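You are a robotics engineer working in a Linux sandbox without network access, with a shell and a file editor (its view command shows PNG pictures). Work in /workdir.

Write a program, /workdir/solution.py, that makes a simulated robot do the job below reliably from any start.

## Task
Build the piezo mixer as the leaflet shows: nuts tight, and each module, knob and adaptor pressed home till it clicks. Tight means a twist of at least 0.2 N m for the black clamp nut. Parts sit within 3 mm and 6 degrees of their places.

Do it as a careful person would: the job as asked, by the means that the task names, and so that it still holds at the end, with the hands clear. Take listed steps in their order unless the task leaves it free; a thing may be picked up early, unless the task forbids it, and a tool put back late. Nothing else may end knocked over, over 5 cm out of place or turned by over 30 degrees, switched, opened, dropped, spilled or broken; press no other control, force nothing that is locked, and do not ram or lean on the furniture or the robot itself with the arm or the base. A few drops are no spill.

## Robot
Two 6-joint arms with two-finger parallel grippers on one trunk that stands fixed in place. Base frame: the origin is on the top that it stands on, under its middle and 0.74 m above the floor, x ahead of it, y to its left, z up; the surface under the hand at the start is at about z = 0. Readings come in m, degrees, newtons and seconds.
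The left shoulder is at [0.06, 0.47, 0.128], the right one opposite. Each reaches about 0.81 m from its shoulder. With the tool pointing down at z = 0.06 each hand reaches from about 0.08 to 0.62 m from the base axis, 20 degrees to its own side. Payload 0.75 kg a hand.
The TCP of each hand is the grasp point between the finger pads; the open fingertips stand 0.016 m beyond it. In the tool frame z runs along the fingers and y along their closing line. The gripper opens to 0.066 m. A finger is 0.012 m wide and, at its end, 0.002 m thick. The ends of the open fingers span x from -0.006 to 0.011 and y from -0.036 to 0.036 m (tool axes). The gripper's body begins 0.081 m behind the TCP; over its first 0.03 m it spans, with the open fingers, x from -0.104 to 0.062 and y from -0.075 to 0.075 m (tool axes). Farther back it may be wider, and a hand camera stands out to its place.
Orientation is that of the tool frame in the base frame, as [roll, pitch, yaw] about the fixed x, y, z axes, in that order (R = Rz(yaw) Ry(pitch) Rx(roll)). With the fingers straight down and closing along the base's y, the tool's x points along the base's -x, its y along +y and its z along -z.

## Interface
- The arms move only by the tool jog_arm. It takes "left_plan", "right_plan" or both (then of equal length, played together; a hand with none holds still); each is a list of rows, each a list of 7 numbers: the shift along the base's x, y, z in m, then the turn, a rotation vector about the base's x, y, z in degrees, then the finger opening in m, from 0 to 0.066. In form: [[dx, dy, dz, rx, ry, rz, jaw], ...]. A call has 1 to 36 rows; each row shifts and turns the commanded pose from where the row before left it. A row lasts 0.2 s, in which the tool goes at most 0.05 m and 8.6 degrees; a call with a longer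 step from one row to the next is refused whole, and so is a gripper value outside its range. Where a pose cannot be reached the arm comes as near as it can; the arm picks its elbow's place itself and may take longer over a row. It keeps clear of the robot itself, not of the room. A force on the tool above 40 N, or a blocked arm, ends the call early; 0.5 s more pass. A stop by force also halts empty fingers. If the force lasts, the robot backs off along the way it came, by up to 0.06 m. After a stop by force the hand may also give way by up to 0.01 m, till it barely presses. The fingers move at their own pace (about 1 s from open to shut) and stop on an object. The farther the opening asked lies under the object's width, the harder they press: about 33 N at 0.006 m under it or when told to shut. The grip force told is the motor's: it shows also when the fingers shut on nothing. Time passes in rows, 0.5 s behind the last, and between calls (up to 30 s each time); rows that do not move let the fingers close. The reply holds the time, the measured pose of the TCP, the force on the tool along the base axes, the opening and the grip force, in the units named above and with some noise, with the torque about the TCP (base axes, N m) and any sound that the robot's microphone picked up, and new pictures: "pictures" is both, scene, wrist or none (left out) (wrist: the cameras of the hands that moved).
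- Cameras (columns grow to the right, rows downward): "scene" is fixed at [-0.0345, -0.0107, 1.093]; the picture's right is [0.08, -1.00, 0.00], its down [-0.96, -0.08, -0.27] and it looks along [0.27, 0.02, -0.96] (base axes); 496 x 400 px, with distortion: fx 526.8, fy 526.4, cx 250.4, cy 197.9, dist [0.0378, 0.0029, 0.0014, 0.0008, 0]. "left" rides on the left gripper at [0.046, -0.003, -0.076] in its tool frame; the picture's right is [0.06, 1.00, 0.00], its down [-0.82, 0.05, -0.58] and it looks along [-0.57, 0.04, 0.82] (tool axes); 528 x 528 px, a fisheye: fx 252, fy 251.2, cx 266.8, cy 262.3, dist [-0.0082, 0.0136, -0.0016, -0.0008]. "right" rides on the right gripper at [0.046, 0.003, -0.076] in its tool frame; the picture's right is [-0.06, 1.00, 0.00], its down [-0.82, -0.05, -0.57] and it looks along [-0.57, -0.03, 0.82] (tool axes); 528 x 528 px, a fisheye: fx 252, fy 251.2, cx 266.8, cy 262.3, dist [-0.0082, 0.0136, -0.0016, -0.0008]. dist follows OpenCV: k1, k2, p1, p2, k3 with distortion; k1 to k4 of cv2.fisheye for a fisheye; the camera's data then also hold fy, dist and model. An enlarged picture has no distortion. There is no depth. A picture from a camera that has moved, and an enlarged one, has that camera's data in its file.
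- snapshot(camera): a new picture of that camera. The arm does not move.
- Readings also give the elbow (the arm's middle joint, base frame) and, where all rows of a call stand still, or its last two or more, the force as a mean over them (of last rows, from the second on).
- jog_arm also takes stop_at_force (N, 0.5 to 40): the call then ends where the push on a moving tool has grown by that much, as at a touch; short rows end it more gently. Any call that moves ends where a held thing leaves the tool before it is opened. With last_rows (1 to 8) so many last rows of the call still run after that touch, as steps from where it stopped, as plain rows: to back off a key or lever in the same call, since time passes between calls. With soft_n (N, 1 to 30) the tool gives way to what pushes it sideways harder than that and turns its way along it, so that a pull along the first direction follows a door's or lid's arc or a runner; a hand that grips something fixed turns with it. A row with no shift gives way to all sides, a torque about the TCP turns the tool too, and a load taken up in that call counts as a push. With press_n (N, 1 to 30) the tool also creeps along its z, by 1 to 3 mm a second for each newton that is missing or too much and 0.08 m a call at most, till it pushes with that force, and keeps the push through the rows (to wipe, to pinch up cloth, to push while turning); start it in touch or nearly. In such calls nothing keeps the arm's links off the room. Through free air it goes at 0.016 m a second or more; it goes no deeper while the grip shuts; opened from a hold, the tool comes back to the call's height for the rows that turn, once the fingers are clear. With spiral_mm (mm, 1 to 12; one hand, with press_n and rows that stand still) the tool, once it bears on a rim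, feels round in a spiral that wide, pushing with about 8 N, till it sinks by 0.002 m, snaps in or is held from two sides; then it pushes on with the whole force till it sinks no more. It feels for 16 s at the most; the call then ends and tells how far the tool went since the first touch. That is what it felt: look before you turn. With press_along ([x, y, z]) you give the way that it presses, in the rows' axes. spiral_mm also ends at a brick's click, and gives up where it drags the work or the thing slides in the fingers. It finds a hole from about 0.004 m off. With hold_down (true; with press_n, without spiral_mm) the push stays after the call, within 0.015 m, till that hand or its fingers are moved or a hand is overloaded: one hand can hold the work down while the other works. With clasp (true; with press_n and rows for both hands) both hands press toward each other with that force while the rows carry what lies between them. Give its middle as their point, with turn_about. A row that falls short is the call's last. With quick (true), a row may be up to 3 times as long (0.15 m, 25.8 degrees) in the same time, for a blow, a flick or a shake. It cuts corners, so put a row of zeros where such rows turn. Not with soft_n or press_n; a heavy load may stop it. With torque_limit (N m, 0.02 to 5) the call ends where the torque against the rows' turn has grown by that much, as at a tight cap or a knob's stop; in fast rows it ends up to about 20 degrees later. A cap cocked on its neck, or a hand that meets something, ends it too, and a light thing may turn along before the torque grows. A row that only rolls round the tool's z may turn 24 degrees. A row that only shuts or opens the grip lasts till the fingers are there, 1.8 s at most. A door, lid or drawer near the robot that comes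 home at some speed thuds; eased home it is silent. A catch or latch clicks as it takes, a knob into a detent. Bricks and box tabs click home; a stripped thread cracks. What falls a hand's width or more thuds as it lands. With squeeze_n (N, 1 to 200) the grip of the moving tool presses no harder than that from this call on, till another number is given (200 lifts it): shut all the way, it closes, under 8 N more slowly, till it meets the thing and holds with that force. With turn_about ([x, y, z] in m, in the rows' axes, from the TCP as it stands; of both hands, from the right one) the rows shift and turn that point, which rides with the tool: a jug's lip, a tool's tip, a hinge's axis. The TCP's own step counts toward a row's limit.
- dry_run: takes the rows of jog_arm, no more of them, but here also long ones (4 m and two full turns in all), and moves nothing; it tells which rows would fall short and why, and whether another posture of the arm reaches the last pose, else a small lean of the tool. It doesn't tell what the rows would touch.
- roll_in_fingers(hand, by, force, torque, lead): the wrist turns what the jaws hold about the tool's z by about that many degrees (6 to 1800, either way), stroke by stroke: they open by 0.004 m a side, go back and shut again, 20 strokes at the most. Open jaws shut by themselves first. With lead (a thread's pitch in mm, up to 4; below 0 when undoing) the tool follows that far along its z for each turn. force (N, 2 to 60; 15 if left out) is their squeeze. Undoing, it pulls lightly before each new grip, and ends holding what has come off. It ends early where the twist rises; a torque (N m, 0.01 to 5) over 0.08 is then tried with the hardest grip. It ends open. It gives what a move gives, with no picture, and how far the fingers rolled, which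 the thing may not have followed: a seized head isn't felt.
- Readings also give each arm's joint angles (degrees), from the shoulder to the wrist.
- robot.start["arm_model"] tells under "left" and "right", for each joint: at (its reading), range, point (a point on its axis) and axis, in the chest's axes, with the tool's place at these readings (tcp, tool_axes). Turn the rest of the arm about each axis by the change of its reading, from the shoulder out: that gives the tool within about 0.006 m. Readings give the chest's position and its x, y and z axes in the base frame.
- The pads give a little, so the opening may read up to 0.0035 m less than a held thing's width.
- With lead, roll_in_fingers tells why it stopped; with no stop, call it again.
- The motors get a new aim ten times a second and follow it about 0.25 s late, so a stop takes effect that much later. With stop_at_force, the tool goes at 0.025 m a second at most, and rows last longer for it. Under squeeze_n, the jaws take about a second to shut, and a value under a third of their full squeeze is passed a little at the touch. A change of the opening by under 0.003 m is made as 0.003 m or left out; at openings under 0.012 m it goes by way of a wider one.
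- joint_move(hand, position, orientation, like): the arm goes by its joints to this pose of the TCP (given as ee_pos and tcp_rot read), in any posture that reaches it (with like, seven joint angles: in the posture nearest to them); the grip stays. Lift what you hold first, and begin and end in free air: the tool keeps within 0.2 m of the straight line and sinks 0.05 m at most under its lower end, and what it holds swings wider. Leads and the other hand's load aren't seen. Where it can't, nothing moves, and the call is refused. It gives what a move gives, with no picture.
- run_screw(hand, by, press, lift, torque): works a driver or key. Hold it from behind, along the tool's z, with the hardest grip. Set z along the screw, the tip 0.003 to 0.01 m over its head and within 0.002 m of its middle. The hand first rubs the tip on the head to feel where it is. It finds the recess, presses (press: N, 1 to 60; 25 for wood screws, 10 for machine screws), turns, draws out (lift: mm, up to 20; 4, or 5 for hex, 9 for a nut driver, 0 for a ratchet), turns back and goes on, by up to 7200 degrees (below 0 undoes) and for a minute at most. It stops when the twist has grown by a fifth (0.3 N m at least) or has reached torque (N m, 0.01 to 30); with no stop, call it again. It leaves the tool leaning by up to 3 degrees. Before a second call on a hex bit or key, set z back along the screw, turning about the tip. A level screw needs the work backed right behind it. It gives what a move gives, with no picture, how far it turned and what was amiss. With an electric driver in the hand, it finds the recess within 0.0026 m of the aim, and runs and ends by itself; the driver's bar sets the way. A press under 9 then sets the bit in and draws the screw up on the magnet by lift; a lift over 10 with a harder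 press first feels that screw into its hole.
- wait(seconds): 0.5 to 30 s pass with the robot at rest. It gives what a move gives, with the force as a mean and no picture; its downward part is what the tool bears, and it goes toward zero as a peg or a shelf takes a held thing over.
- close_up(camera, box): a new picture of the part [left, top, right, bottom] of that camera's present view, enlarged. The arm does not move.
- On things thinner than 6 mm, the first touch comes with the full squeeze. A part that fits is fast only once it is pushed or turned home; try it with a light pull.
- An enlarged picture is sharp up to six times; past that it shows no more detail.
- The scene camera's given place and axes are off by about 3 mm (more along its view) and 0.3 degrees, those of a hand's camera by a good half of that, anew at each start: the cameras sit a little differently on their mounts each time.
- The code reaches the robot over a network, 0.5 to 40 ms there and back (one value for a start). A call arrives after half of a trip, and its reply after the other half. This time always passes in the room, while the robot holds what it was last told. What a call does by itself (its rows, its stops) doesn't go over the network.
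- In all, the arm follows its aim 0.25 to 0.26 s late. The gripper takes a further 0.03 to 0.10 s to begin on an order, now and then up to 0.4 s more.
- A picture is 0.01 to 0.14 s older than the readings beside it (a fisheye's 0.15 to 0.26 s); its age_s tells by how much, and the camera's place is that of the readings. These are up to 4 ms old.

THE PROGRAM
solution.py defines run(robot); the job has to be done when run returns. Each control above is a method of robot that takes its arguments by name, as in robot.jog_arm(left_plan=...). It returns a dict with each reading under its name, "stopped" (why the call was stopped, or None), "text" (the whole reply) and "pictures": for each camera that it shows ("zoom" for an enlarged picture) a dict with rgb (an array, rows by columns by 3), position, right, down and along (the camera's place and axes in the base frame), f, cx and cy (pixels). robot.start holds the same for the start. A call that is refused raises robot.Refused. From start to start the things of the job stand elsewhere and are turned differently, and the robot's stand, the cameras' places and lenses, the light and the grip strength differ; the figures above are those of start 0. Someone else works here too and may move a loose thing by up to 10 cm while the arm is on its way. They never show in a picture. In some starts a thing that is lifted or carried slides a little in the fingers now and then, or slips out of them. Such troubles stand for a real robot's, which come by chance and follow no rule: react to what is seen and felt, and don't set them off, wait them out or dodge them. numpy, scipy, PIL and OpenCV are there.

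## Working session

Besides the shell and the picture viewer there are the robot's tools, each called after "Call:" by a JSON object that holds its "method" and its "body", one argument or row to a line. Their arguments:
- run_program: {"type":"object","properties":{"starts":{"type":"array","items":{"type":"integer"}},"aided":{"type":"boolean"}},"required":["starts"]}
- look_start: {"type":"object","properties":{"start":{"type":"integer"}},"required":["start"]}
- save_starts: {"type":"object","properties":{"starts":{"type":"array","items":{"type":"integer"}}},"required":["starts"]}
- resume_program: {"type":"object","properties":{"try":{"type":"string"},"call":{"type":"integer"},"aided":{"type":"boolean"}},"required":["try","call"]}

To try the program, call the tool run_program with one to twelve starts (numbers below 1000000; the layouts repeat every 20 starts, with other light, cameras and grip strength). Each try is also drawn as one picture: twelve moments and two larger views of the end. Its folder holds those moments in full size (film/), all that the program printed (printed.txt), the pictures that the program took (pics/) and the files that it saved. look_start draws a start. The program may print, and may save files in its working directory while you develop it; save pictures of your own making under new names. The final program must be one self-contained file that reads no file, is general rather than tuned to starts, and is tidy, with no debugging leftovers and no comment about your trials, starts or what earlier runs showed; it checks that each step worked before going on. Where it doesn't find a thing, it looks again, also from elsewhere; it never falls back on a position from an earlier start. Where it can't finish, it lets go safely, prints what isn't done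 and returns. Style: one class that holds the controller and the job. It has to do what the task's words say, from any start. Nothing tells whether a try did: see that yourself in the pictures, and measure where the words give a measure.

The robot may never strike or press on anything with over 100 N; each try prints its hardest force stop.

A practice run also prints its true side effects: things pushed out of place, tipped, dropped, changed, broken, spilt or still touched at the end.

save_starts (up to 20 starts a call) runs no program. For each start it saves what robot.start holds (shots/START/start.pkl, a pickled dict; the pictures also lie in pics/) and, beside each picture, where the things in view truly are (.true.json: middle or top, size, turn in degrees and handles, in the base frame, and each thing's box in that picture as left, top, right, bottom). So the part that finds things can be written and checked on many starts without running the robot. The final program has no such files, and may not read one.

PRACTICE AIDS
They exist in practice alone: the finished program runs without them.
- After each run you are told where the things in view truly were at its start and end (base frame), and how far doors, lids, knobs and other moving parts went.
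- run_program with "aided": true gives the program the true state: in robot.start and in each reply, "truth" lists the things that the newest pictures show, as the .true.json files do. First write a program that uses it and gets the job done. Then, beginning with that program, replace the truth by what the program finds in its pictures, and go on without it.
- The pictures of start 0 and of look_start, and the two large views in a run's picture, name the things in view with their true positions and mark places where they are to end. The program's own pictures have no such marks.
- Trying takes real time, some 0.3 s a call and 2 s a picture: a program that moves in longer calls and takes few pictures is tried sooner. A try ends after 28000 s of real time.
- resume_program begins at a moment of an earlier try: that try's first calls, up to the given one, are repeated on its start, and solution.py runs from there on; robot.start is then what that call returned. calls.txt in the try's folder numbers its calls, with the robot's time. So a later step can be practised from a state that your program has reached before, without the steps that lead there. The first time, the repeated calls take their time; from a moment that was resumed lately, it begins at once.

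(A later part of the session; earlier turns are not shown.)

```bash
cd /workdir && grep -n "40 N\|limit at" runs/039_start224/log.txt | head; n=$(grep -n "limit at" runs/039_start224/log.txt | head -1 | cut -d: -f1); sed -n "$((n-22)),$((n+30))p" runs/039_start224/log.txt | cut -c1-190
```

```text
453:[825] jog_arm {} heard: snap | stops so far: 1, the hardest at 40 N | stopped in row 3 (left hand): the force on the tool passed its limit at 40 N (the readings are from after the stop); the commanded pose is now the measured one
454:Trying again: the left hand stopped: stopped in row 3 (left hand): the force on the tool passed its limit at 40 N (the readings are from after the stop); the commanded pose is now the measured one.
455:[826] jog_arm {} heard: pop | stops so far: 1, the hardest at 40 N
467:[846] jog_arm {'press_n': 9, 'press_along': [0, 0, -1], 'spiral_mm': 3} the left tool went since the first touch: [0.0001, 0.0004, -0.007] | stops so far: 1, the hardest at 40 N | stopped in row 8 (left hand): it sank and bears again, or is held from two sides; the commanded pose is now the measured one
469:[847] jog_arm {} heard: snap | stops so far: 1, the hardest at 40 N
489:[883] jog_arm {} heard: snap | stops so far: 1, the hardest at 40 N
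509:[919] jog_arm {} heard: snap | stops so far: 1, the hardest at 40 N
529:[950] jog_arm {} heard: snap | stops so far: 1, the hardest at 40 N
549:[981] jog_arm {} heard: snap | stops so far: 1, the hardest at 40 N
[779] in [-0.3   0.08 -1.41 -0.01 -0.22 -0.29] F [0.6 1.4 2.3] gap 17.9
[782] jog_arm {} heard: snap
[784] eased [  1.96   2.16 -16.  ] F [-1.3 -1.4  7.7] gap 17.9
[784] home [  0.19   0.57  -0.19   0.23  -0.03 -89.67] F [-1.3 -1.4  7.7] gap 17.9 True
[787] console 0.71 [ 0.22 -0.14  0.13  0.07 -0.03 -0.11]
[788] seated white knob 0.86/100 [ 313.9 -116.3   50.1] tilt 1 yaw -1 d [ 0.57  0.45 -0.05 -0.28  0.43 89.55] [ 0.41  0.14 -0.36  0.16  0.32 -0.  ] [0.01 0.05 0.   0.  ]
== checkpoint 786 t=1825 cpu=148
[788] move blue knob left w19 tilt 9->11 cost 18 blue
[793] near blue knob 0.92/96 [221.8 258.5   9.3] tilt 1 yaw -150 d [-0.1  -0.38  0.24  0.07 -0.02 -0.  ]
[795] at [ 0.13 -0.53 -0.13 -0.07 -0.36  0.08] F [ 0.5 -0.5  2.1] gap 28.9
[797] shut [ 0.42 -0.63  0.04 -0.16 -0.25  0.08] F [-0.1  0.   1.3] gap 17.9
[799] held blue knob 0.87/75 [222.7 257.3  59.9] tilt 1 yaw -151 d [-0.89  0.19 -0.27 -0.01 -0.1   0.  ] 0.87/75 0.87/75
== checkpoint 798 t=1852 cpu=150
[799] move blue knob left w19 tilt 8->10 cost 19 blue
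[803] held blue knob 0.89/81 [315.7 -80.2 101.1] tilt 1 yaw 44 d [ 0.56 -0.24  0.13  0.13 -0.07 -0.  ] 0.89/81 0.89/83
[804] console 0.58 [ 0.54 -0.73  0.41  0.11  0.04 -0.2 ]
[806] held blue knob 0.87/77 [313.6 -81.1  70.5] tilt 1 yaw 43 d [ 0.16  0.16  0.23 -0.02  0.    0.  ] 0.87/77 0.87/78
[807] console 0.56 [0.04 0.35 0.09 0.11 0.02 0.04]
[815] over [-1.19 -0.51  2.75  0.11 -0.02 -0.07] F [-3.2  9.7 -2.4] gap 17.9
[816] in [ 1.46  0.19 -3.14  0.14  0.38 -0.13] F [ 3.1 -4.8 10.2] gap 17.9
[817] jog_arm {'press_n': 9, 'press_along': [0, 0, -1], 'spiral_mm': 3} the left tool went since the first touch: [0.001, -0.0017, -0.0046] | stopped in row 8 (left hand): it sank and bears 
[817] spiral [ 3.28  0.85 -2.67 -0.02  1.96 -0.51] F [-2.6  7.3 -2.6] gap 17.7
[825] jog_arm {} heard: snap | stops so far: 1, the hardest at 40 N | stopped in row 3 (left hand): the force on the tool passed its limit at 40 N (the readings are from after the stop); the
Trying again: the left hand stopped: stopped in row 3 (left hand): the force on the tool passed its limit at 40 N (the readings are from after the stop); the commanded pose is now the measur
[826] jog_arm {} heard: pop | stops so far: 1, the hardest at 40 N
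== checkpoint 826 t=1927 cpu=154
[826] move blue knob left w19 tilt 11->10 cost 20 blue
[829] held blue knob 0.81/57 [317.7 -81.1 101.7] tilt 3 yaw -122 d [-0.55  0.2   6.09 -1.59  1.91 -0.01] 0.37/5 0.81/57
== checkpoint 828 t=1940 cpu=156
[829] move blue knob left w19 tilt 9->12 cost 22 blue
[831] held blue knob 0.87/70 [316.2 -79.9 100.6] tilt 1 yaw -16 d [ 0.05  0.2   0.13 -0.13  0.01  0.  ] 0.87/70 0.87/71
[832] console 0.54 [-1.92  1.27  0.21 -0.08  0.13 -0.67]
[835] held blue knob 0.87/72 [312.  -78.2  69.1] tilt 1 yaw -17 d [-0.2  -0.03  0.03  0.06  0.05 -0.  ] 0.87/72 0.87/72
[836] console 0.61 [ 0.1  -0.36 -0.69 -0.13  0.28 -0.02]
[844] over [ 0.84 -0.27 -2.07  0.09  0.37 -0.04] F [ 0.8 -1.2  2.3] gap 17.5
[845] in [ 0.93 -0.41 -3.23  0.21  0.26 -0.14] F [-1.1  2.2  9.4] gap 17.5
[846] jog_arm {'press_n': 9, 'press_along': [0, 0, -1], 'spiral_mm': 3} the left tool went since the first touch: [0.0001, 0.0004, -0.007] | stops so far: 1, the hardest at 40 N | stopped in
[846] spiral [ 0.   -0.39 -0.87  0.48  0.83 -0.33] F [-2.2  3.7  3.5] gap 17.5
[847] jog_arm {} heard: snap | stops so far: 1, the hardest at 40 N
[849] eased [-0.88  1.48 -8.  ] F [-0.5 -0.4  6.2] gap 17.5
[849] home [  0.38   0.12  -0.19  -0.65  -0.44 -14.5 ] F [-0.5 -0.4  6.2] gap 17.5 True
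[852] console 0.62 [-0.35  0.07 -0.31 -0.06  0.12  0.02]
[853] seated blue knob 0.93/94 [312.8 -79.7  50.6] tilt 0 yaw -2 d [-0.68 -0.21  0.24  0.42  0.65 14.52] [ 0.03  0.01  0.35 -0.14  0.11  0.  ] [0.   0.   0.   0.75]
== checkpoint 851 t=1987 cpu=159
[853] move adaptor right w13.8 tilt 0->0 cost 12 IN 4
[860] near adaptor 0.82/50 [200.7 -64.2  37. ] tilt 1 yaw -48 d [-0.86 -0.74 -1.87  0.17  0.37  0.  ]
[864] at [ 0.49  0.23  0.01 -0.28 -0.02  0.01] F [1.3 1.3 2.6] gap 27.9
[866] shut [ 0.18  0.23  0.11 -0.28 -0.02  0.01] F [-0.1 -0.3  0.3] gap 12.6
[868] held adaptor 0.76/38 [200.  -63.1  88.4] tilt 1 yaw -48 d [-0.51 -0.27  0.32  0.02  0.   -0.  ] 0.76/38 0.78/42
== checkpoint 867 t=2032 cpu=162
[868] move adaptor right w13.8 tilt 1->0 cost 12 IN 4
[870] held adaptor 0.76/39 [262.2 -77.4  97.3] tilt 1 yaw -2 d [-0.07  0.15  0.12  0.24 -0.15 -0.  ] 0.76/39 0.77/41
[871] console 0.69 [ 0.33  0.35  0.68 -0.01  0.08  0.23]
```

```bash
cd /workdir && cat t_run.py && cat harness.py && sed -n 1,400p src/job.py | grep -n "self.log" | wc -l
```

```text
import sys; sys.path.insert(0,'/workdir')
from harness import *
import job, parts, glob, os, time, traceback
from job import *
NAMES={n:v for n,v in vars(parts).items() if isinstance(v,SimpleNamespace)}
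for n,k in list(NAMES.items()):
    if hasattr(k,'rough'): NAMES[n+'.shape']=k.shape; NAMES[n+'.rough']=k.rough
IDS={id(v):n for n,v in NAMES.items()}
class Pk(pickle.Pickler):
    def persistent_id(s,o): return IDS.get(id(o)) if isinstance(o,SimpleNamespace) else None
class Un(pickle.Unpickler):
    def persistent_load(s,n): return NAMES[n]
def nm(p): return f"{colour_of(p.tint) if p.kind.painted else ''} {p.kind.name}".strip()
def ps(F): return f"{np.round(F[:3,3],1)} tilt {angle_between(F[:3,2],Z):.0f} yaw {heading(F[:3,0]):.0f}"
class D(Job):
    stop_after=None; keep=[]
    def ck(s):
        r=s.robot; s.robot=None
        for a in s.arms.values(): a.lens.soft=None; a.lens.rgb=None; a.lens.ridges={}
        with open(f"ck_{r.lastn}_{r.last['t']:.1f}.pkl",'wb') as f: Pk(f).dump((r.lastn,s.__dict__))
        s.robot=r; print(f'== checkpoint {r.lastn} t={r.last["t"]:.0f} cpu={time.process_time():.0f}')
    def step(s,kind):
        if s.unfilled[kind.name]: super().step(kind)
        if kind.name==s.stop_after: raise Stop()
    def take(s,kind):
        if s.robot.last: s.ck()
        return super().take(kind)
    def deliver(s,arm):
        if s.robot.last: s.ck()
        return super().deliver(arm)
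    def survey(s):
        if s.console is None: s._survey()
        if s.stop_after=='survey': s.ck(); raise Stop()
    def _survey(s):
        if s.console is None:
            Job.survey(s)
            print('console',ps(s.console))
            for p in s.parts: print('  ',nm(p),ps(p.pose),round(p.score),p.tint)
    def log(s,tag,view,x,*r):
        n=s.robot.n; p=r[0] if r and hasattr(r[0],'kind') else None; t=f'[{n}] {tag}'
        if view is not None:
            solid=p.kind.shape if p else {'cal':s.built,'leaflet':LEAFLET}.get(tag)
            if tag=='console': solid=r[0]
            if tag=='middle': solid=r[0]
            if tag=='look': solid=[k for k,f in r[0] if f is x][0].shape
            count[0]=n
            if tag in('leaflet','found'): s.k=getattr(s,'k',0)+1; tag0=tag; tag=f'{tag}{s.k:02d}'
            show(view,[(solid,x.pose,view.others)] if x.share else [],f'{tag} {n} {x.share:.2f}')
            if tag in KEEP:
                v=SimpleNamespace(**{**vars(view),'soft':None,'ridges':{}})
                with open(f'view_{n:04d}_{tag}.pkl','wb') as f: Pk(f).dump(dict(view=v,fit=x,part=p,console=s.console,built=s.built,parts=s.parts,mat=s.mat,extra=r[1:]))
            if tag=='cal': return
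            if tag=='look': print(t,np.round(r[1]),' '.join(f'{k.name[:4]} {f.share:.2f}/{f.score:.0f}' for k,f in r[0]),ps(x.pose) if x.share else ''); return
            if tag=='console': print(t,f'{x.share:.2f}',offset(r[1],x.pose)); return
            print(t,nm(p) if p else '',f'{x.share:.2f}/{x.score:.0f}',ps(x.pose) if x.share else '','d',offset(p.pose,x.pose) if p and x.share and 'found' not in tag else '',*[f'{e.share:.2f}/{e.score:.0f}' if hasattr(e,'share') else e for e in r[1:]])
        elif tag in QUIET: pass
        elif tag=='move': print(t,nm(p),x.arm.side,f'w{x.width} tilt {tilt_of(p.pose@x.hold):.0f}->{tilt_of(x.goal@x.hold):.0f} cost {x.cost:.0f}',x.seat or ps(x.goal))
        elif tag=='press': print(t,r[1],'F',r[0].force,'in console',np.round(carry(inverse(s.console),(r[0].pose@inverse(r[0].hold))[:3,3]),1),brief(x)[:300])
        else: print(t,x,*[f'F {e.force} gap {e.gap:.1f}' if hasattr(e,'gap') else e for e in r])
QUIET=('travel','settle','lower','push')
KEEP=('inspect','near','held','seated','look')
def run(robot,cls=D):
    t=robot.start['t']
    if t>0.5:
        st=os.getcwd().split('_')[-1]; f=min(sorted(glob.glob(f'/workdir/runs/*_{st}/ck_[0-9]*_*.pkl'))[::-1],key=lambda f:round(abs(float(f.split('_')[-1][:-4])-t)/2)); print(t); n,d=Un(open(f,'rb')).load(); print('loaded',f)
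        c=cls.__new__(cls); c.__dict__.update(d); c.robot=Tap(robot,n)
    else: c=cls(Tap(robot))
    out=sys.stdout; sys.stdout=open('log.txt','w',buffering=1)
    try: c.run()
    except Stop: pass
    except Exception: traceback.print_exc(file=sys.stdout)
    sys.stdout=out
    L=open('log.txt').read().split('\n'); print('\n'.join([l[:150] for l in L if l.startswith(('Trying','Giving','Traceback','Not done'))][:12]))
    print('end calls',c.robot.n,'t',round(c.robot.last['t']),'cpu',round(time.process_time()),'rss',__import__('resource').getrusage(0).ru_maxrss//1024,'left',{k:list(v) for k,v in c.unfilled.items() if v})
import sys; sys.path.insert(0,'/workdir/src')
import pickle, re, numpy as np, cv2
from geo import *
np.set_printoptions(precision=2,suppress=True,linewidth=200)
class Stop(Exception): pass
class Tap:
    calls=1500; secs=3700
    def __init__(s,robot,n=0): s._r=robot; s.n=n; s.start=robot.start; s.Refused=robot.Refused; s.loud=False; s.last=None; s.lastn=-1
    def __getattr__(s,name):
        f=getattr(s._r,name)
        def g(**k):
            if s.n>s.calls or s.last and s.last['t']>s.secs: print('Giving up: CAP'); raise Stop()
            r=f(**k); s.n+=1; s.last=r if 't' in r else s.last; s.lastn=s.n if 't' in r else s.lastn
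            if s.loud and name!='close_up' or r.get('stopped') or 'heard' in r['text'] or 'out of reach' in r['text']: print(f'[{s.n}]',name,{a:b for a,b in k.items() if 'plan' not in a},brief(r))
            return r
        return g
def brief(r):
    return ' | '.join(l for l in r['text'].split('\n') if not re.match(r'(left|right)(_| joints allow)|chest|t:|pictures|truth',l))[:700]
def save(c,name):
    r=c.robot; c.robot=None; pickle.dump((r.n,c),open(f'ck_{name}.pkl','wb')); c.robot=r; print('checkpoint',name,r.n)
def load(robot,path,cls):
    n,c=pickle.load(open('/workdir/runs/'+path,'rb')); c.__class__=cls; c.robot=Tap(robot,n); return c
def truth(robot,name):
    t=robot.start['truth']; t=t if isinstance(t,list) else t['things']
    return [x for x in t if name in x['name']]
count=[0]
def show(view,items,tag=''):
    im=view.rgb.copy(); back=inverse(view.pose)
    for k,(solid,frame,others) in enumerate(items):
        e=visible_edges(view,solid,back@frame,[(s,back@f) for s,f in others])
        if len(e):
            for p in project(view,carry(back@frame,e[:,:3])): cv2.circle(im,tuple(int(round(x*16)) for x in p),14,[(255,0,255),(255,128,0),(0,255,255)][k%3],-1,cv2.LINE_AA,4)
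    cv2.putText(im,tag,(30,20),0,0.6,(255,0,255),2)
    cv2.imwrite(f'v{count[0]:04d}_{tag.split()[0] if tag else ""}.jpg',im[...,::-1]); count[0]+=1
18
```

```bash
cd /workdir && cp tmp/stub.py solution.py && cat solution.py && python -c "import solution"; df -h /workdir | tail -1
```

```text
import sys; sys.path.insert(0,'/workdir')
from t_run import *
D.stop_after=None; Tap.calls=1450; Tap.secs=3600
/dev/vda        252G   17G   66G  20% /
```

Call:
{"method": "run_program", "body": {
  "starts": [312,313,314,315,316,317,318,319,332,334,338,339],
  "aided": true
}}

```text
start 312: the program ran to its end; ended at 2189 s after 966 calls; force stops 0; side effects: none; picture: runs/044_start312/film.png
truly, at the start (base frame, m): locking bar middle [0.448, -0.04, 0.021], turned -90.0 degrees; red module middle [0.416, 0.34, 0.016], turned -149.0 degrees; yellow module middle [0.37, -0.205, 0.032], turned -94.0 degrees; green module middle [0.37, 0.195, 0.032], turned -88.0 degrees; blue module middle [0.396, -0.403, 0.016], turned -92.0 degrees; white module middle [0.37, 0.13, 0.032], turned -86.0 degrees; red gain knob middle [0.25, 0.119, 0.018], turned -176.0 degrees; yellow gain knob middle [0.175, 0.247, 0.018], turned -125.0 degrees; green gain knob middle [0.24, -0.291, 0.018], turned -120.0 degrees; blue gain knob middle [0.314, 0.364, 0.009], turned -179.0 degrees; white master knob middle [0.332, -0.322, 0.018], turned 4.0 degrees; gold jack adaptor middle [0.199, 0.026, 0.041], turned -88.0 degrees; gold jack adaptor middle [0.199, -0.018, 0.041], turned -89.0 degrees; gold jack adaptor middle [0.199, -0.062, 0.041], turned -91.0 degrees; gold jack adaptor middle [0.199, -0.106, 0.041], turned -91.0 degrees; black clamp nut middle [0.405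, -0.303, 0.016], turned 25.0 degrees
truly, at the end (base frame, m): locking bar middle [0.38, -0.04, 0.055], turned -91.0 degrees; red module middle [0.344, 0.031, 0.042], turned -91.0 degrees; yellow module middle [0.344, -0.005, 0.042], turned -91.0 degrees; green module middle [0.344, -0.041, 0.042], turned -90.0 degrees; blue module middle [0.344, -0.077, 0.042], turned -91.0 degrees; white module middle [0.343, -0.113, 0.042], turned -91.0 degrees; red gain knob middle [0.319, 0.032, 0.059], turned -141.0 degrees; yellow gain knob middle [0.319, -0.004, 0.059], turned -137.0 degrees; green gain knob middle [0.318, -0.041, 0.059], turned -137.0 degrees; blue gain knob middle [0.318, -0.076, 0.059], turned -50.0 degrees; white master knob middle [0.318, -0.112, 0.059], turned -20.0 degrees; gold jack adaptor middle [0.27, 0.032, 0.052], turned -85.0 degrees; gold jack adaptor middle [0.27, -0.004, 0.052], turned -85.0 degrees; gold jack adaptor middle [0.269, -0.04, 0.052], turned -77.0 degrees; gold jack adaptor middle [0.269, -0.076, 0.052], turned -96.0 degrees; black clamp nut middle [0.378, -0.147, 0.068], turned 91.0 degrees

end calls 966 t 2189 cpu 201 rss 219 left {}

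start 313: the program ran to its end; ended at 3456 s after 1451 calls; force stops 2, the hardest at 44 N; side effects: mx jack2 is still touched; picture: runs/044_start313/film.png
truly, at the start (base frame, m): locking bar middle [0.448, -0.04, 0.021], turned -90.0 degrees; red module middle [0.374, 0.305, 0.023], turned 65.0 degrees; yellow module middle [0.414, -0.244, 0.025], turned -153.0 degrees; green module middle [0.465, 0.226, 0.025], turned 76.0 degrees; blue module middle [0.489, -0.363, 0.021], turned -29.0 degrees; white module middle [0.37, 0.13, 0.032], turned -86.0 degrees; red gain knob middle [0.181, 0.259, 0.018], turned -62.0 degrees; yellow gain knob middle [0.302, 0.235, 0.018], turned -125.0 degrees; green gain knob middle [0.298, -0.4, 0.009], turned -175.0 degrees; blue gain knob middle [0.295, 0.128, 0.018], turned -97.0 degrees; white master knob middle [0.211, -0.331, 0.018], turned 50.0 degrees; gold jack adaptor middle [0.199, 0.026, 0.041], turned -88.0 degrees; gold jack adaptor middle [0.199, -0.018, 0.041], turned -89.0 degrees; gold jack adaptor middle [0.199, -0.062, 0.041], turned -91.0 degrees; gold jack adaptor middle [0.199, -0.106, 0.041], turned -91.0 degrees; black clamp nut middle [0.368, -0.33, 0.016], turned -178.0 degrees
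truly, at the end (base frame, m): locking bar middle [0.374, -0.039, 0.055], turned -94.0 degrees; red module middle [0.343, 0.036, 0.042], turned -94.0 degrees; yellow module middle [0.34, 0.0, 0.042], turned -93.0 degrees; green module middle [0.338, -0.036, 0.042], turned -94.0 degrees; blue module middle [0.336, -0.072, 0.042], turned -93.0 degrees; white module middle [0.334, -0.108, 0.042], turned -94.0 degrees; red gain knob middle [0.317, 0.037, 0.059], turned 39.0 degrees; yellow gain knob middle [0.315, 0.001, 0.059], turned -94.0 degrees; green gain knob middle [0.313, -0.034, 0.06], turned -97.0 degrees; blue gain knob middle [0.31, -0.071, 0.059], turned -138.0 degrees; white master knob middle [0.308, -0.107, 0.059], turned 15.0 degrees; gold jack adaptor middle [0.268, 0.04, 0.052], turned -87.0 degrees; gold jack adaptor middle [0.266, 0.004, 0.052], turned -88.0 degrees; gold jack adaptor middle [0.269, 0.393, 0.211], turned -68.0 degrees; gold jack adaptor middle [0.275, -0.037, 0.052], turned -153.0 degrees; black clamp nut middle [0.367, -0.144, 0.068], turned -136.0 degrees
Trying again: the module is not quite home.
Trying again: the module is not where it had been.
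Trying again: the left hand stopped: stopped in row 5 (left hand): the force on the tool passed its limit at 44 N (the readings are from after the sto
Trying again: the knob is not quite home.
Trying again: the right hand stopped: stopped in row 4 (right hand): the force on the tool passed its limit at 44 N (the readings are from after the s
Trying again: the adaptor is not to be seen in the fingers.
Trying again: the adaptor is not to be seen in the fingers.
Trying again: the adaptor is not to be seen in the fingers.
Trying again: the adaptor is not to be seen in the fingers.
Trying again: the adaptor is not to be seen in the fingers.
Trying again: the adaptor slipped out of the right hand.
Trying again: the fingers met something on their way to the adaptor.
end calls 1451 t 3456 cpu 290 rss 215 left {'adaptor': ['IN 3']}

start 314: the program ran to its end; ended at 3605 s after 1423 calls; force stops 0; side effects: none; picture: runs/044_start314/film.png
truly, at the start (base frame, m): locking bar middle [0.448, 0.01, 0.021], turned -90.0 degrees; red module middle [0.372, 0.384, 0.021], turned 152.0 degrees; yellow module middle [0.37, -0.155, 0.032], turned -94.0 degrees; green module middle [0.37, 0.245, 0.032], turned -88.0 degrees; blue module middle [0.371, -0.22, 0.032], turned -90.0 degrees; white module middle [0.37, 0.18, 0.032], turned -86.0 degrees; red gain knob middle [0.133, 0.225, 0.009], turned 91.0 degrees; yellow gain knob middle [0.203, 0.307, 0.018], turned -100.0 degrees; green gain knob middle [0.288, -0.195, 0.018], turned -70.0 degrees; blue gain knob middle [0.241, 0.224, 0.018], turned -49.0 degrees; white master knob middle [0.202, -0.28, 0.018], turned -129.0 degrees; gold jack adaptor middle [0.199, 0.076, 0.041], turned -88.0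 degrees; gold jack adaptor middle [0.199, 0.032, 0.041], turned -89.0 degrees; gold jack adaptor middle [0.199, -0.012, 0.041], turned -91.0 degrees; gold jack adaptor middle [0.199, -0.056, 0.041], turned -91.0 degrees; black clamp nut middle [0.414, -0.308, 0.016], turned 87.0 degrees
truly, at the end (base frame, m): locking bar middle [0.358, 0.01, 0.066], turned -97.0 degrees; red module middle [0.334, 0.087, 0.049], turned -99.0 degrees; yellow module middle [0.329, 0.052, 0.049], turned -99.0 degrees; green module middle [0.324, 0.016, 0.049], turned -99.0 degrees; blue module middle [0.318, -0.02, 0.049], turned -99.0 degrees; white module middle [0.313, -0.055, 0.049], turned -98.0 degrees; red gain knob middle [0.133, 0.225, 0.009], turned 91.0 degrees; yellow gain knob middle [0.203, 0.307, 0.018], turned -101.0 degrees; green gain knob middle [0.287, -0.195, 0.018], turned -70.0 degrees; blue gain knob middle [0.241, 0.224, 0.018], turned -49.0 degrees; white master knob middle [0.201, -0.28, 0.018], turned -129.0 degrees; gold jack adaptor middle [0.199, 0.076, 0.041], turned -88.0 degrees; gold jack adaptor middle [0.199, 0.032, 0.041], turned -89.0 degrees; gold jack adaptor middle [0.198, -0.012, 0.041], turned -91.0 degrees; gold jack adaptor middle [0.198, -0.056, 0.041], turned -86.0 degrees; black clamp nut middle [0.347, -0.095, 0.07], turned -129.0 degrees
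Trying again: the locking bar is not quite home.
Trying again: the clamp nut did not go in.
Trying again: the clamp nut did not go in.
Trying again: the clamp nut is not to be seen on its stud.
Trying again: the clamp nut is not to be seen on its stud.
Trying again: the clamp nut is not to be seen on its stud.
Trying again: the clamp nut slipped out of the right hand.
Giving up: CAP
end calls 1423 t 3604 cpu 266 rss 164 left {'clamp nut': ['left'], 'knob': ['red', 'yellow', 'green', 'blue', 'white'], 'adaptor': ['IN 1', 'IN 2', 'IN 3', 'IN 4']}

start 315: the program ran to its end; ended at 2489 s after 1081 calls; force stops 0; side effects: none; picture: runs/044_start315/film.png
truly, at the start (base frame, m): locking bar middle [0.398, 0.01, 0.021], turned -90.0 degrees; red module middle [0.366, 0.387, 0.016], turned 95.0 degrees; yellow module middle [0.32, -0.155, 0.032], turned -94.0 degrees; green module middle [0.371, 0.167, 0.025], turned -91.0 degrees; blue module middle [0.414, -0.364, 0.016], turned -63.0 degrees; white module middle [0.397, 0.294, 0.025], turned 175.0 degrees; red gain knob middle [0.265, 0.333, 0.018], turned -139.0 degrees; yellow gain knob middle [0.129, 0.26, 0.018], turned -145.0 degrees; green gain knob middle [0.123, -0.224, 0.018], turned 35.0 degrees; blue gain knob middle [0.122, 0.298, 0.018], turned 72.0 degrees; white master knob middle [0.201, -0.343, 0.009], turned -179.0 degrees; gold jack adaptor middle [0.149, 0.076, 0.041], turned -88.0 degrees; gold jack adaptor middle [0.149, 0.032, 0.041], turned -89.0 degrees; gold jack adaptor middle [0.149, -0.012, 0.041], turned -91.0 degrees; gold jack adaptor middle [0.149, -0.056, 0.041], turned -91.0 degrees; black clamp nut middle [0.317, -0.314, 0.016], turned -69.0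 degrees
truly, at the end (base frame, m): locking bar middle [0.33, 0.008, 0.055], turned -91.0 degrees; red module middle [0.295, 0.081, 0.042], turned -91.0 degrees; yellow module middle [0.294, 0.045, 0.042], turned -91.0 degrees; green module middle [0.294, 0.009, 0.042], turned -90.0 degrees; blue module middle [0.293, -0.027, 0.042], turned -91.0 degrees; white module middle [0.293, -0.063, 0.042], turned -90.0 degrees; red gain knob middle [0.269, 0.081, 0.059], turned -72.0 degrees; yellow gain knob middle [0.269, 0.045, 0.059], turned -107.0 degrees; green gain knob middle [0.268, 0.009, 0.059], turned 46.0 degrees; blue gain knob middle [0.268, -0.027, 0.059], turned 112.0 degrees; white master knob middle [0.267, -0.063, 0.059], turned -171.0 degrees; gold jack adaptor middle [0.22, 0.082, 0.052], turned -82.0 degrees; gold jack adaptor middle [0.22, 0.046, 0.052], turned -90.0 degrees; gold jack adaptor middle [0.219, -0.026, 0.052], turned -87.0 degrees; gold jack adaptor middle [0.219, 0.01, 0.052], turned -93.0 degrees; black clamp nut middle [0.328, -0.097, 0.068], turned -21.0 degrees
Trying again: the right hand has no free way.
Trying again: the right hand has no free way.
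Trying again: the right hand has no free way.
Trying again: the right hand stopped: out of reach.
end calls 1081 t 2489 cpu 222 rss 218 left {}

start 316: the program ran to its end; ended at 2551 s after 1099 calls; force stops 0; side effects: none; picture: runs/044_start316/film.png
truly, at the start (base frame, m): locking bar middle [0.448, 0.01, 0.021], turned -90.0 degrees; red module middle [0.416, 0.252, 0.025], turned -70.0 degrees; yellow module middle [0.46, -0.293, 0.025], turned 21.0 degrees; green module middle [0.359, 0.178, 0.025], turned 72.0 degrees; blue module middle [0.438, -0.192, 0.025], turned -37.0 degrees; white module middle [0.401, 0.383, 0.016], turned -95.0 degrees; red gain knob middle [0.18, 0.244, 0.018], turned 100.0 degrees; yellow gain knob middle [0.274, 0.426, 0.009], turned 84.0 degrees; green gain knob middle [0.156, -0.189, 0.018], turned 50.0 degrees; blue gain knob middle [0.306, 0.387, 0.009], turned -115.0 degrees; white master knob middle [0.203, -0.222, 0.018], turned 76.0 degrees; gold jack adaptor middle [0.199, 0.076, 0.041], turned -88.0 degrees; gold jack adaptor middle [0.199, 0.032, 0.041], turned -89.0 degrees; gold jack adaptor middle [0.199, -0.012, 0.041], turned -91.0 degrees; gold jack adaptor middle [0.199, -0.056, 0.041], turned -91.0 degrees; black clamp nut middle [0.398, -0.384, 0.007], turned -113.0 degrees
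truly, at the end (base frame, m): locking bar middle [0.38, 0.011, 0.055], turned -90.0 degrees; red module middle [0.344, 0.082, 0.042], turned -90.0 degrees; yellow module middle [0.344, 0.046, 0.042], turned -90.0 degrees; green module middle [0.344, 0.01, 0.042], turned -90.0 degrees; blue module middle [0.344, -0.026, 0.042], turned -90.0 degrees; white module middle [0.344, -0.062, 0.042], turned -90.0 degrees; red gain knob middle [0.319, 0.082, 0.059], turned -170.0 degrees; yellow gain knob middle [0.319, 0.046, 0.059], turned 94.0 degrees; green gain knob middle [0.318, 0.01, 0.059], turned 95.0 degrees; blue gain knob middle [0.318, -0.026, 0.059], turned -115.0 degrees; white master knob middle [0.318, -0.062, 0.059], turned 41.0 degrees; gold jack adaptor middle [0.27, 0.082, 0.052], turned -95.0 degrees; gold jack adaptor middle [0.269, 0.046, 0.052], turned -81.0 degrees; gold jack adaptor middle [0.269, 0.01, 0.052], turned -78.0 degrees; gold jack adaptor middle [0.269, -0.026, 0.052], turned -102.0 degrees; black clamp nut middle [0.379, -0.096, 0.068], turned -34.0 degrees
Trying again: the module is not where it had been.
end calls 1099 t 2551 cpu 218 rss 219 left {}

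start 317: the program ran to its end; ended at 2390 s after 1053 calls; force stops 0; side effects: none; picture: runs/044_start317/film.png
truly, at the start (base frame, m): locking bar middle [0.448, -0.04, 0.021], turned -90.0 degrees; red module middle [0.37, 0.26, 0.032], turned -86.0 degrees; yellow module middle [0.364, -0.243, 0.025], turned 0.0 degrees; green module middle [0.401, 0.346, 0.016], turned -127.0 degrees; blue module middle [0.473, -0.312, 0.025], turned -133.0 degrees; white module middle [0.356, 0.15, 0.025], turned -110.0 degrees; red gain knob middle [0.272, 0.337, 0.009], turned 104.0 degrees; yellow gain knob middle [0.261, 0.29, 0.018], turned -29.0 degrees; green gain knob middle [0.316, -0.329, 0.018], turned -173.0 degrees; blue gain knob middle [0.259, 0.23, 0.018], turned 23.0 degrees; white master knob middle [0.271, -0.35, 0.018], turned 127.0 degrees; gold jack adaptor middle [0.199, 0.026, 0.041], turned -88.0 degrees; gold jack adaptor middle [0.199, -0.018, 0.041], turned -89.0 degrees; gold jack adaptor middle [0.199, -0.062, 0.041], turned -91.0 degrees; gold jack adaptor middle [0.199, -0.106, 0.041], turned -91.0 degrees; black clamp nut middle [0.382, -0.371, 0.016], turned -124.0 degrees
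truly, at the end (base frame, m): locking bar middle [0.377, -0.044, 0.055], turned -91.0 degrees; red module middle [0.344, 0.03, 0.042], turned -91.0 degrees; yellow module middle [0.343, -0.006, 0.042], turned -91.0 degrees; green module middle [0.342, -0.042, 0.042], turned -92.0 degrees; blue module middle [0.341, -0.078, 0.042], turned -92.0 degrees; white module middle [0.34, -0.114, 0.042], turned -92.0 degrees; red gain knob middle [0.318, 0.031, 0.059], turned 113.0 degrees; yellow gain knob middle [0.317, -0.005, 0.059], turned -56.0 degrees; green gain knob middle [0.316, -0.041, 0.059], turned 166.0 degrees; blue gain knob middle [0.315, -0.077, 0.059], turned 49.0 degrees; white master knob middle [0.314, -0.113, 0.059], turned 113.0 degrees; gold jack adaptor middle [0.269, 0.032, 0.052], turned -83.0 degrees; gold jack adaptor middle [0.268, -0.004, 0.052], turned -82.0 degrees; gold jack adaptor middle [0.266, -0.076, 0.052], turned -109.0 degrees; gold jack adaptor middle [0.267, -0.04, 0.052], turned -106.0 degrees; black clamp nut middle [0.374, -0.149, 0.068], turned -115.0 degrees

end calls 1053 t 2390 cpu 196 rss 221 left {}

start 318: the program ran to its end; ended at 2612 s after 1123 calls; force stops 0; side effects: none; picture: runs/044_start318/film.png
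truly, at the start (base frame, m): locking bar middle [0.448, -0.04, 0.021], turned -90.0 degrees; red module middle [0.438, 0.327, 0.018], turned 108.0 degrees; yellow module middle [0.383, -0.392, 0.023], turned -130.0 degrees; green module middle [0.362, 0.241, 0.025], turned 83.0 degrees; blue module middle [0.371, -0.27, 0.032], turned -90.0 degrees; white module middle [0.37, 0.13, 0.032], turned -86.0 degrees; red gain knob middle [0.142, 0.198, 0.009], turned -88.0 degrees; yellow gain knob middle [0.236, 0.234, 0.018], turned 152.0 degrees; green gain knob middle [0.255, -0.291, 0.018], turned 96.0 degrees; blue gain knob middle [0.193, 0.245, 0.018], turned -178.0 degrees; white master knob middle [0.276, -0.418, 0.009], turned -37.0 degrees; gold jack adaptor middle [0.199, 0.026, 0.041], turned -88.0 degrees; gold jack adaptor middle [0.199, -0.018, 0.041], turned -89.0 degrees; gold jack adaptor middle [0.199, -0.062, 0.041], turned -91.0 degrees; gold jack adaptor middle [0.199, -0.106, 0.041], turned -91.0 degrees; black clamp nut middle [0.471, -0.307, 0.016], turned -63.0 degrees
truly, at the end (base frame, m): locking bar middle [0.377, -0.044, 0.055], turned -92.0 degrees; red module middle [0.345, 0.029, 0.042], turned -92.0 degrees; yellow module middle [0.343, -0.007, 0.042], turned -92.0 degrees; green module middle [0.342, -0.043, 0.042], turned -92.0 degrees; blue module middle [0.341, -0.079, 0.042], turned -92.0 degrees; white module middle [0.339, -0.115, 0.042], turned -92.0 degrees; red gain knob middle [0.319, 0.029, 0.059], turned -23.0 degrees; yellow gain knob middle [0.318, -0.006, 0.059], turned -157.0 degrees; green gain knob middle [0.317, -0.042, 0.059], turned 109.0 degrees; blue gain knob middle [0.315, -0.078, 0.059], turned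 -163.0 degrees; white master knob middle [0.314, -0.114, 0.059], turned -48.0 degrees; gold jack adaptor middle [0.27, 0.031, 0.052], turned -80.0 degrees; gold jack adaptor middle [0.268, -0.041, 0.052], turned -79.0 degrees; gold jack adaptor middle [0.269, -0.005, 0.052], turned -81.0 degrees; gold jack adaptor middle [0.266, -0.077, 0.052], turned -80.0 degrees; black clamp nut middle [0.374, -0.151, 0.068], turned -152.0 degrees
Trying again: the module slipped out of the right hand.
end calls 1123 t 2612 cpu 221 rss 216 left {}

start 319: the program ran to its end; ended at 2196 s after 976 calls; force stops 0; side effects: none; picture: runs/044_start319/film.png
truly, at the start (base frame, m): locking bar middle [0.398, 0.01, 0.021], turned -90.0 degrees; red module middle [0.323, 0.328, 0.025], turned -89.0 degrees; yellow module middle [0.313, -0.214, 0.025], turned -12.0 degrees; green module middle [0.32, 0.245, 0.032], turned -88.0 degrees; blue module middle [0.366, -0.373, 0.016], turned 110.0 degrees; white module middle [0.32, 0.18, 0.032], turned -86.0 degrees; red gain knob middle [0.127, 0.271, 0.018], turned 171.0 degrees; yellow gain knob middle [0.253, 0.189, 0.018], turned -164.0 degrees; green gain knob middle [0.252, -0.276, 0.018], turned -112.0 degrees; blue gain knob middle [0.174, 0.318, 0.018], turned -73.0 degrees; white master knob middle [0.252, -0.138, 0.018], turned -85.0 degrees; gold jack adaptor middle [0.149, 0.076, 0.041], turned -88.0 degrees; gold jack adaptor middle [0.149, 0.032, 0.041], turned -89.0 degrees; gold jack adaptor middle [0.149, -0.012, 0.041], turned -91.0 degrees; gold jack adaptor middle [0.149, -0.056, 0.041], turned -91.0 degrees; black clamp nut middle [0.435, -0.315, 0.009], turned -42.0 degrees
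truly, at the end (base frame, m): locking bar middle [0.33, 0.009, 0.055], turned -91.0 degrees; red module middle [0.295, 0.082, 0.042], turned -90.0 degrees; yellow module middle [0.295, 0.046, 0.042], turned -90.0 degrees; green module middle [0.294, 0.01, 0.042], turned -90.0 degrees; blue module middle [0.294, -0.026, 0.042], turned -90.0 degrees; white module middle [0.294, -0.062, 0.042], turned -90.0 degrees; red gain knob middle [0.269, 0.082, 0.059], turned -167.0 degrees; yellow gain knob middle [0.269, 0.046, 0.059], turned -142.0 degrees; green gain knob middle [0.269, 0.01, 0.059], turned -116.0 degrees; blue gain knob middle [0.269, -0.026, 0.059], turned -49.0 degrees; white master knob middle [0.268, -0.062, 0.059], turned -136.0 degrees; gold jack adaptor middle [0.22, 0.082, 0.052], turned -79.0 degrees; gold jack adaptor middle [0.22, 0.046, 0.052], turned -98.0 degrees; gold jack adaptor middle [0.22, -0.026, 0.052], turned -90.0 degrees; gold jack adaptor middle [0.22, 0.01, 0.052], turned -100.0 degrees; black clamp nut middle [0.331, 0.115, 0.068], turned -22.0 degrees

end calls 976 t 2196 cpu 176 rss 230 left {}

start 332: the program ran to its end; ended at 2364 s after 1039 calls; force stops 0; side effects: none; picture: runs/044_start332/film.png
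truly, at the start (base frame, m): locking bar middle [0.448, -0.04, 0.021], turned -90.0 degrees; red module middle [0.416, 0.34, 0.016], turned -149.0 degrees; yellow module middle [0.371, -0.205, 0.032], turned -94.0 degrees; green module middle [0.37, 0.195, 0.032], turned -88.0 degrees; blue module middle [0.396, -0.403, 0.016], turned -92.0 degrees; white module middle [0.37, 0.13, 0.032], turned -86.0 degrees; red gain knob middle [0.25, 0.119, 0.018], turned -176.0 degrees; yellow gain knob middle [0.175, 0.247, 0.018], turned -125.0 degrees; green gain knob middle [0.24, -0.291, 0.018], turned -120.0 degrees; blue gain knob middle [0.314, 0.364, 0.009], turned -179.0 degrees; white master knob middle [0.332, -0.322, 0.018], turned 4.0 degrees; gold jack adaptor middle [0.199, 0.026, 0.041], turned -88.0 degrees; gold jack adaptor middle [0.199, -0.018, 0.041], turned -89.0 degrees; gold jack adaptor middle [0.199, -0.062, 0.041], turned -91.0 degrees; gold jack adaptor middle [0.199, -0.106, 0.041], turned -91.0 degrees; black clamp nut middle [0.405, -0.303, 0.016], turned 25.0 degrees
truly, at the end (base frame, m): locking bar middle [0.377, -0.044, 0.055], turned -92.0 degrees; red module middle [0.344, 0.03, 0.042], turned -92.0 degrees; yellow module middle [0.343, -0.006, 0.042], turned -91.0 degrees; green module middle [0.342, -0.042, 0.042], turned -91.0 degrees; blue module middle [0.341, -0.078, 0.042], turned -92.0 degrees; white module middle [0.34, -0.114, 0.042], turned -91.0 degrees; red gain knob middle [0.318, 0.03, 0.059], turned -139.0 degrees; yellow gain knob middle [0.317, -0.006, 0.059], turned -154.0 degrees; green gain knob middle [0.316, -0.042, 0.059], turned -106.0 degrees; blue gain knob middle [0.315, -0.078, 0.059], turned 3.0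 degrees; white master knob middle [0.314, -0.114, 0.059], turned -8.0 degrees; gold jack adaptor middle [0.269, 0.032, 0.052], turned -79.0 degrees; gold jack adaptor middle [0.268, -0.004, 0.052], turned -72.0 degrees; gold jack adaptor middle [0.267, -0.04, 0.052], turned -87.0 degrees; gold jack adaptor middle [0.266, -0.076, 0.052], turned -87.0 degrees; black clamp nut middle [0.375, -0.149, 0.068], turned 82.0 degrees
Trying again: the module is not where it had been.
end calls 1039 t 2364 cpu 195 rss 217 left {}

start 334: the program ran to its end; ended at 2127 s after 937 calls; force stops 0; side effects: none; picture: runs/044_start334/film.png
truly, at the start (base frame, m): locking bar middle [0.448, 0.01, 0.021], turned -90.0 degrees; red module middle [0.372, 0.384, 0.021], turned 152.0 degrees; yellow module middle [0.37, -0.155, 0.032], turned -94.0 degrees; green module middle [0.37, 0.245, 0.032], turned -88.0 degrees; blue module middle [0.371, -0.22, 0.032], turned -90.0 degrees; white module middle [0.37, 0.18, 0.032], turned -86.0 degrees; red gain knob middle [0.133, 0.225, 0.009], turned 91.0 degrees; yellow gain knob middle [0.203, 0.307, 0.018], turned -100.0 degrees; green gain knob middle [0.288, -0.195, 0.018], turned -70.0 degrees; blue gain knob middle [0.241, 0.224, 0.018], turned -49.0 degrees; white master knob middle [0.202, -0.28, 0.018], turned -129.0 degrees; gold jack adaptor middle [0.199, 0.076, 0.041], turned -88.0 degrees; gold jack adaptor middle [0.199, 0.032, 0.041], turned -89.0 degrees; gold jack adaptor middle [0.199, -0.012, 0.041], turned -91.0 degrees; gold jack adaptor middle [0.199, -0.056, 0.041], turned -91.0 degrees; black clamp nut middle [0.414, -0.308, 0.016], turned 87.0 degrees
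truly, at the end (base frame, m): locking bar middle [0.375, 0.004, 0.055], turned -92.0 degrees; red module middle [0.343, 0.079, 0.042], turned -92.0 degrees; yellow module middle [0.342, 0.043, 0.042], turned -92.0 degrees; green module middle [0.34, 0.007, 0.042], turned -92.0 degrees; blue module middle [0.339, -0.029, 0.042], turned -92.0 degrees; white module middle [0.337, -0.065, 0.042], turned -92.0 degrees; red gain knob middle [0.318, 0.08, 0.059], turned -63.0 degrees; yellow gain knob middle [0.316, 0.044, 0.059], turned -56.0 degrees; green gain knob middle [0.315, 0.008, 0.059], turned -90.0 degrees; blue gain knob middle [0.313, -0.028, 0.059], turned -63.0 degrees; white master knob middle [0.312, -0.065, 0.059], turned -179.0 degrees; gold jack adaptor middle [0.269, 0.082, 0.052], turned -86.0 degrees; gold jack adaptor middle [0.267, 0.046, 0.052], turned -88.0 degrees; gold jack adaptor middle [0.264, -0.026, 0.052], turned -96.0 degrees; gold jack adaptor middle [0.266, 0.01, 0.052], turned -84.0 degrees; black clamp nut middle [0.372, -0.101, 0.068], turned 139.0 degrees

end calls 937 t 2127 cpu 182 rss 217 left {}

start 338: the program ran to its end; ended at 2508 s after 1098 calls; force stops 0; side effects: none; picture: runs/044_start338/film.png
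truly, at the start (base frame, m): locking bar middle [0.448, -0.04, 0.021], turned -90.0 degrees; red module middle [0.438, 0.327, 0.018], turned 108.0 degrees; yellow module middle [0.383, -0.392, 0.023], turned -130.0 degrees; green module middle [0.362, 0.241, 0.025], turned 83.0 degrees; blue module middle [0.371, -0.27, 0.032], turned -90.0 degrees; white module middle [0.37, 0.13, 0.032], turned -86.0 degrees; red gain knob middle [0.142, 0.198, 0.009], turned -88.0 degrees; yellow gain knob middle [0.236, 0.234, 0.018], turned 152.0 degrees; green gain knob middle [0.255, -0.291, 0.018], turned 96.0 degrees; blue gain knob middle [0.193, 0.245, 0.018], turned -178.0 degrees; white master knob middle [0.277, -0.418, 0.009], turned -37.0 degrees; gold jack adaptor middle [0.199, 0.026, 0.041], turned -88.0 degrees; gold jack adaptor middle [0.199, -0.018, 0.041], turned -89.0 degrees; gold jack adaptor middle [0.199, -0.062, 0.041], turned -91.0 degrees; gold jack adaptor middle [0.199, -0.106, 0.041], turned -91.0 degrees; black clamp nut middle [0.471, -0.307, 0.016], turned -63.0 degrees
truly, at the end (base frame, m): locking bar middle [0.38, -0.043, 0.055], turned -91.0 degrees; red module middle [0.345, 0.03, 0.042], turned -91.0 degrees; yellow module middle [0.344, -0.006, 0.042], turned -91.0 degrees; green module middle [0.343, -0.042, 0.042], turned -91.0 degrees; blue module middle [0.342, -0.078, 0.042], turned -91.0 degrees; white module middle [0.342, -0.114, 0.042], turned -92.0 degrees; red gain knob middle [0.32, 0.03, 0.059], turned 31.0 degrees; yellow gain knob middle [0.319, -0.005, 0.059], turned 177.0 degrees; green gain knob middle [0.318, -0.041, 0.059], turned 115.0 degrees; blue gain knob middle [0.317, -0.078, 0.059], turned 155.0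 degrees; white master knob middle [0.316, -0.113, 0.059], turned -27.0 degrees; gold jack adaptor middle [0.271, 0.032, 0.052], turned -76.0 degrees; gold jack adaptor middle [0.27, -0.004, 0.052], turned -81.0 degrees; gold jack adaptor middle [0.268, -0.076, 0.052], turned -106.0 degrees; gold jack adaptor middle [0.269, -0.04, 0.052], turned -111.0 degrees; black clamp nut middle [0.376, -0.149, 0.068], turned -11.0 degrees
Trying again: the adaptor is not quite home.
end calls 1098 t 2508 cpu 222 rss 216 left {}

start 339: the program ran to its end; ended at 2365 s after 1043 calls; force stops 0; side effects: none; picture: runs/044_start339/film.png
truly, at the start (base frame, m): locking bar middle [0.398, 0.01, 0.021], turned -90.0 degrees; red module middle [0.323, 0.328, 0.025], turned -89.0 degrees; yellow module middle [0.314, -0.214, 0.025], turned -12.0 degrees; green module middle [0.32, 0.245, 0.032], turned -88.0 degrees; blue module middle [0.366, -0.373, 0.016], turned 110.0 degrees; white module middle [0.32, 0.18, 0.032], turned -86.0 degrees; red gain knob middle [0.127, 0.271, 0.018], turned 171.0 degrees; yellow gain knob middle [0.253, 0.189, 0.018], turned -163.0 degrees; green gain knob middle [0.252, -0.276, 0.018], turned -112.0 degrees; blue gain knob middle [0.174, 0.318, 0.018], turned -73.0 degrees; white master knob middle [0.252, -0.138, 0.018], turned -85.0 degrees; gold jack adaptor middle [0.149, 0.076, 0.041], turned -88.0 degrees; gold jack adaptor middle [0.149, 0.032, 0.041], turned -89.0 degrees; gold jack adaptor middle [0.149, -0.012, 0.041], turned -91.0 degrees; gold jack adaptor middle [0.149, -0.056, 0.041], turned -91.0 degrees; black clamp nut middle [0.435, -0.314, 0.009], turned -42.0 degrees
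truly, at the end (base frame, m): locking bar middle [0.328, 0.008, 0.055], turned -91.0 degrees; red module middle [0.294, 0.081, 0.042], turned -91.0 degrees; yellow module middle [0.294, 0.045, 0.042], turned -90.0 degrees; green module middle [0.293, 0.009, 0.042], turned -91.0 degrees; blue module middle [0.293, -0.027, 0.042], turned -90.0 degrees; white module middle [0.293, -0.063, 0.042], turned -90.0 degrees; red gain knob middle [0.269, 0.081, 0.059], turned -97.0 degrees; yellow gain knob middle [0.268, 0.045, 0.059], turned -179.0 degrees; green gain knob middle [0.268, 0.009, 0.059], turned -39.0 degrees; blue gain knob middle [0.268, -0.027, 0.059], turned -33.0 degrees; white master knob middle [0.267, -0.063, 0.059], turned -147.0 degrees; gold jack adaptor middle [0.22, 0.082, 0.052], turned -77.0 degrees; gold jack adaptor middle [0.219, 0.046, 0.052], turned -107.0 degrees; gold jack adaptor middle [0.219, 0.01, 0.052], turned -81.0 degrees; gold jack adaptor middle [0.219, -0.026, 0.052], turned -84.0 degrees; black clamp nut middle [0.33, 0.115, 0.068], turned 44.0 degrees
Trying again: the knob is not where it had been.
end calls 1043 t 2365 cpu 187 rss 219 left {}
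```

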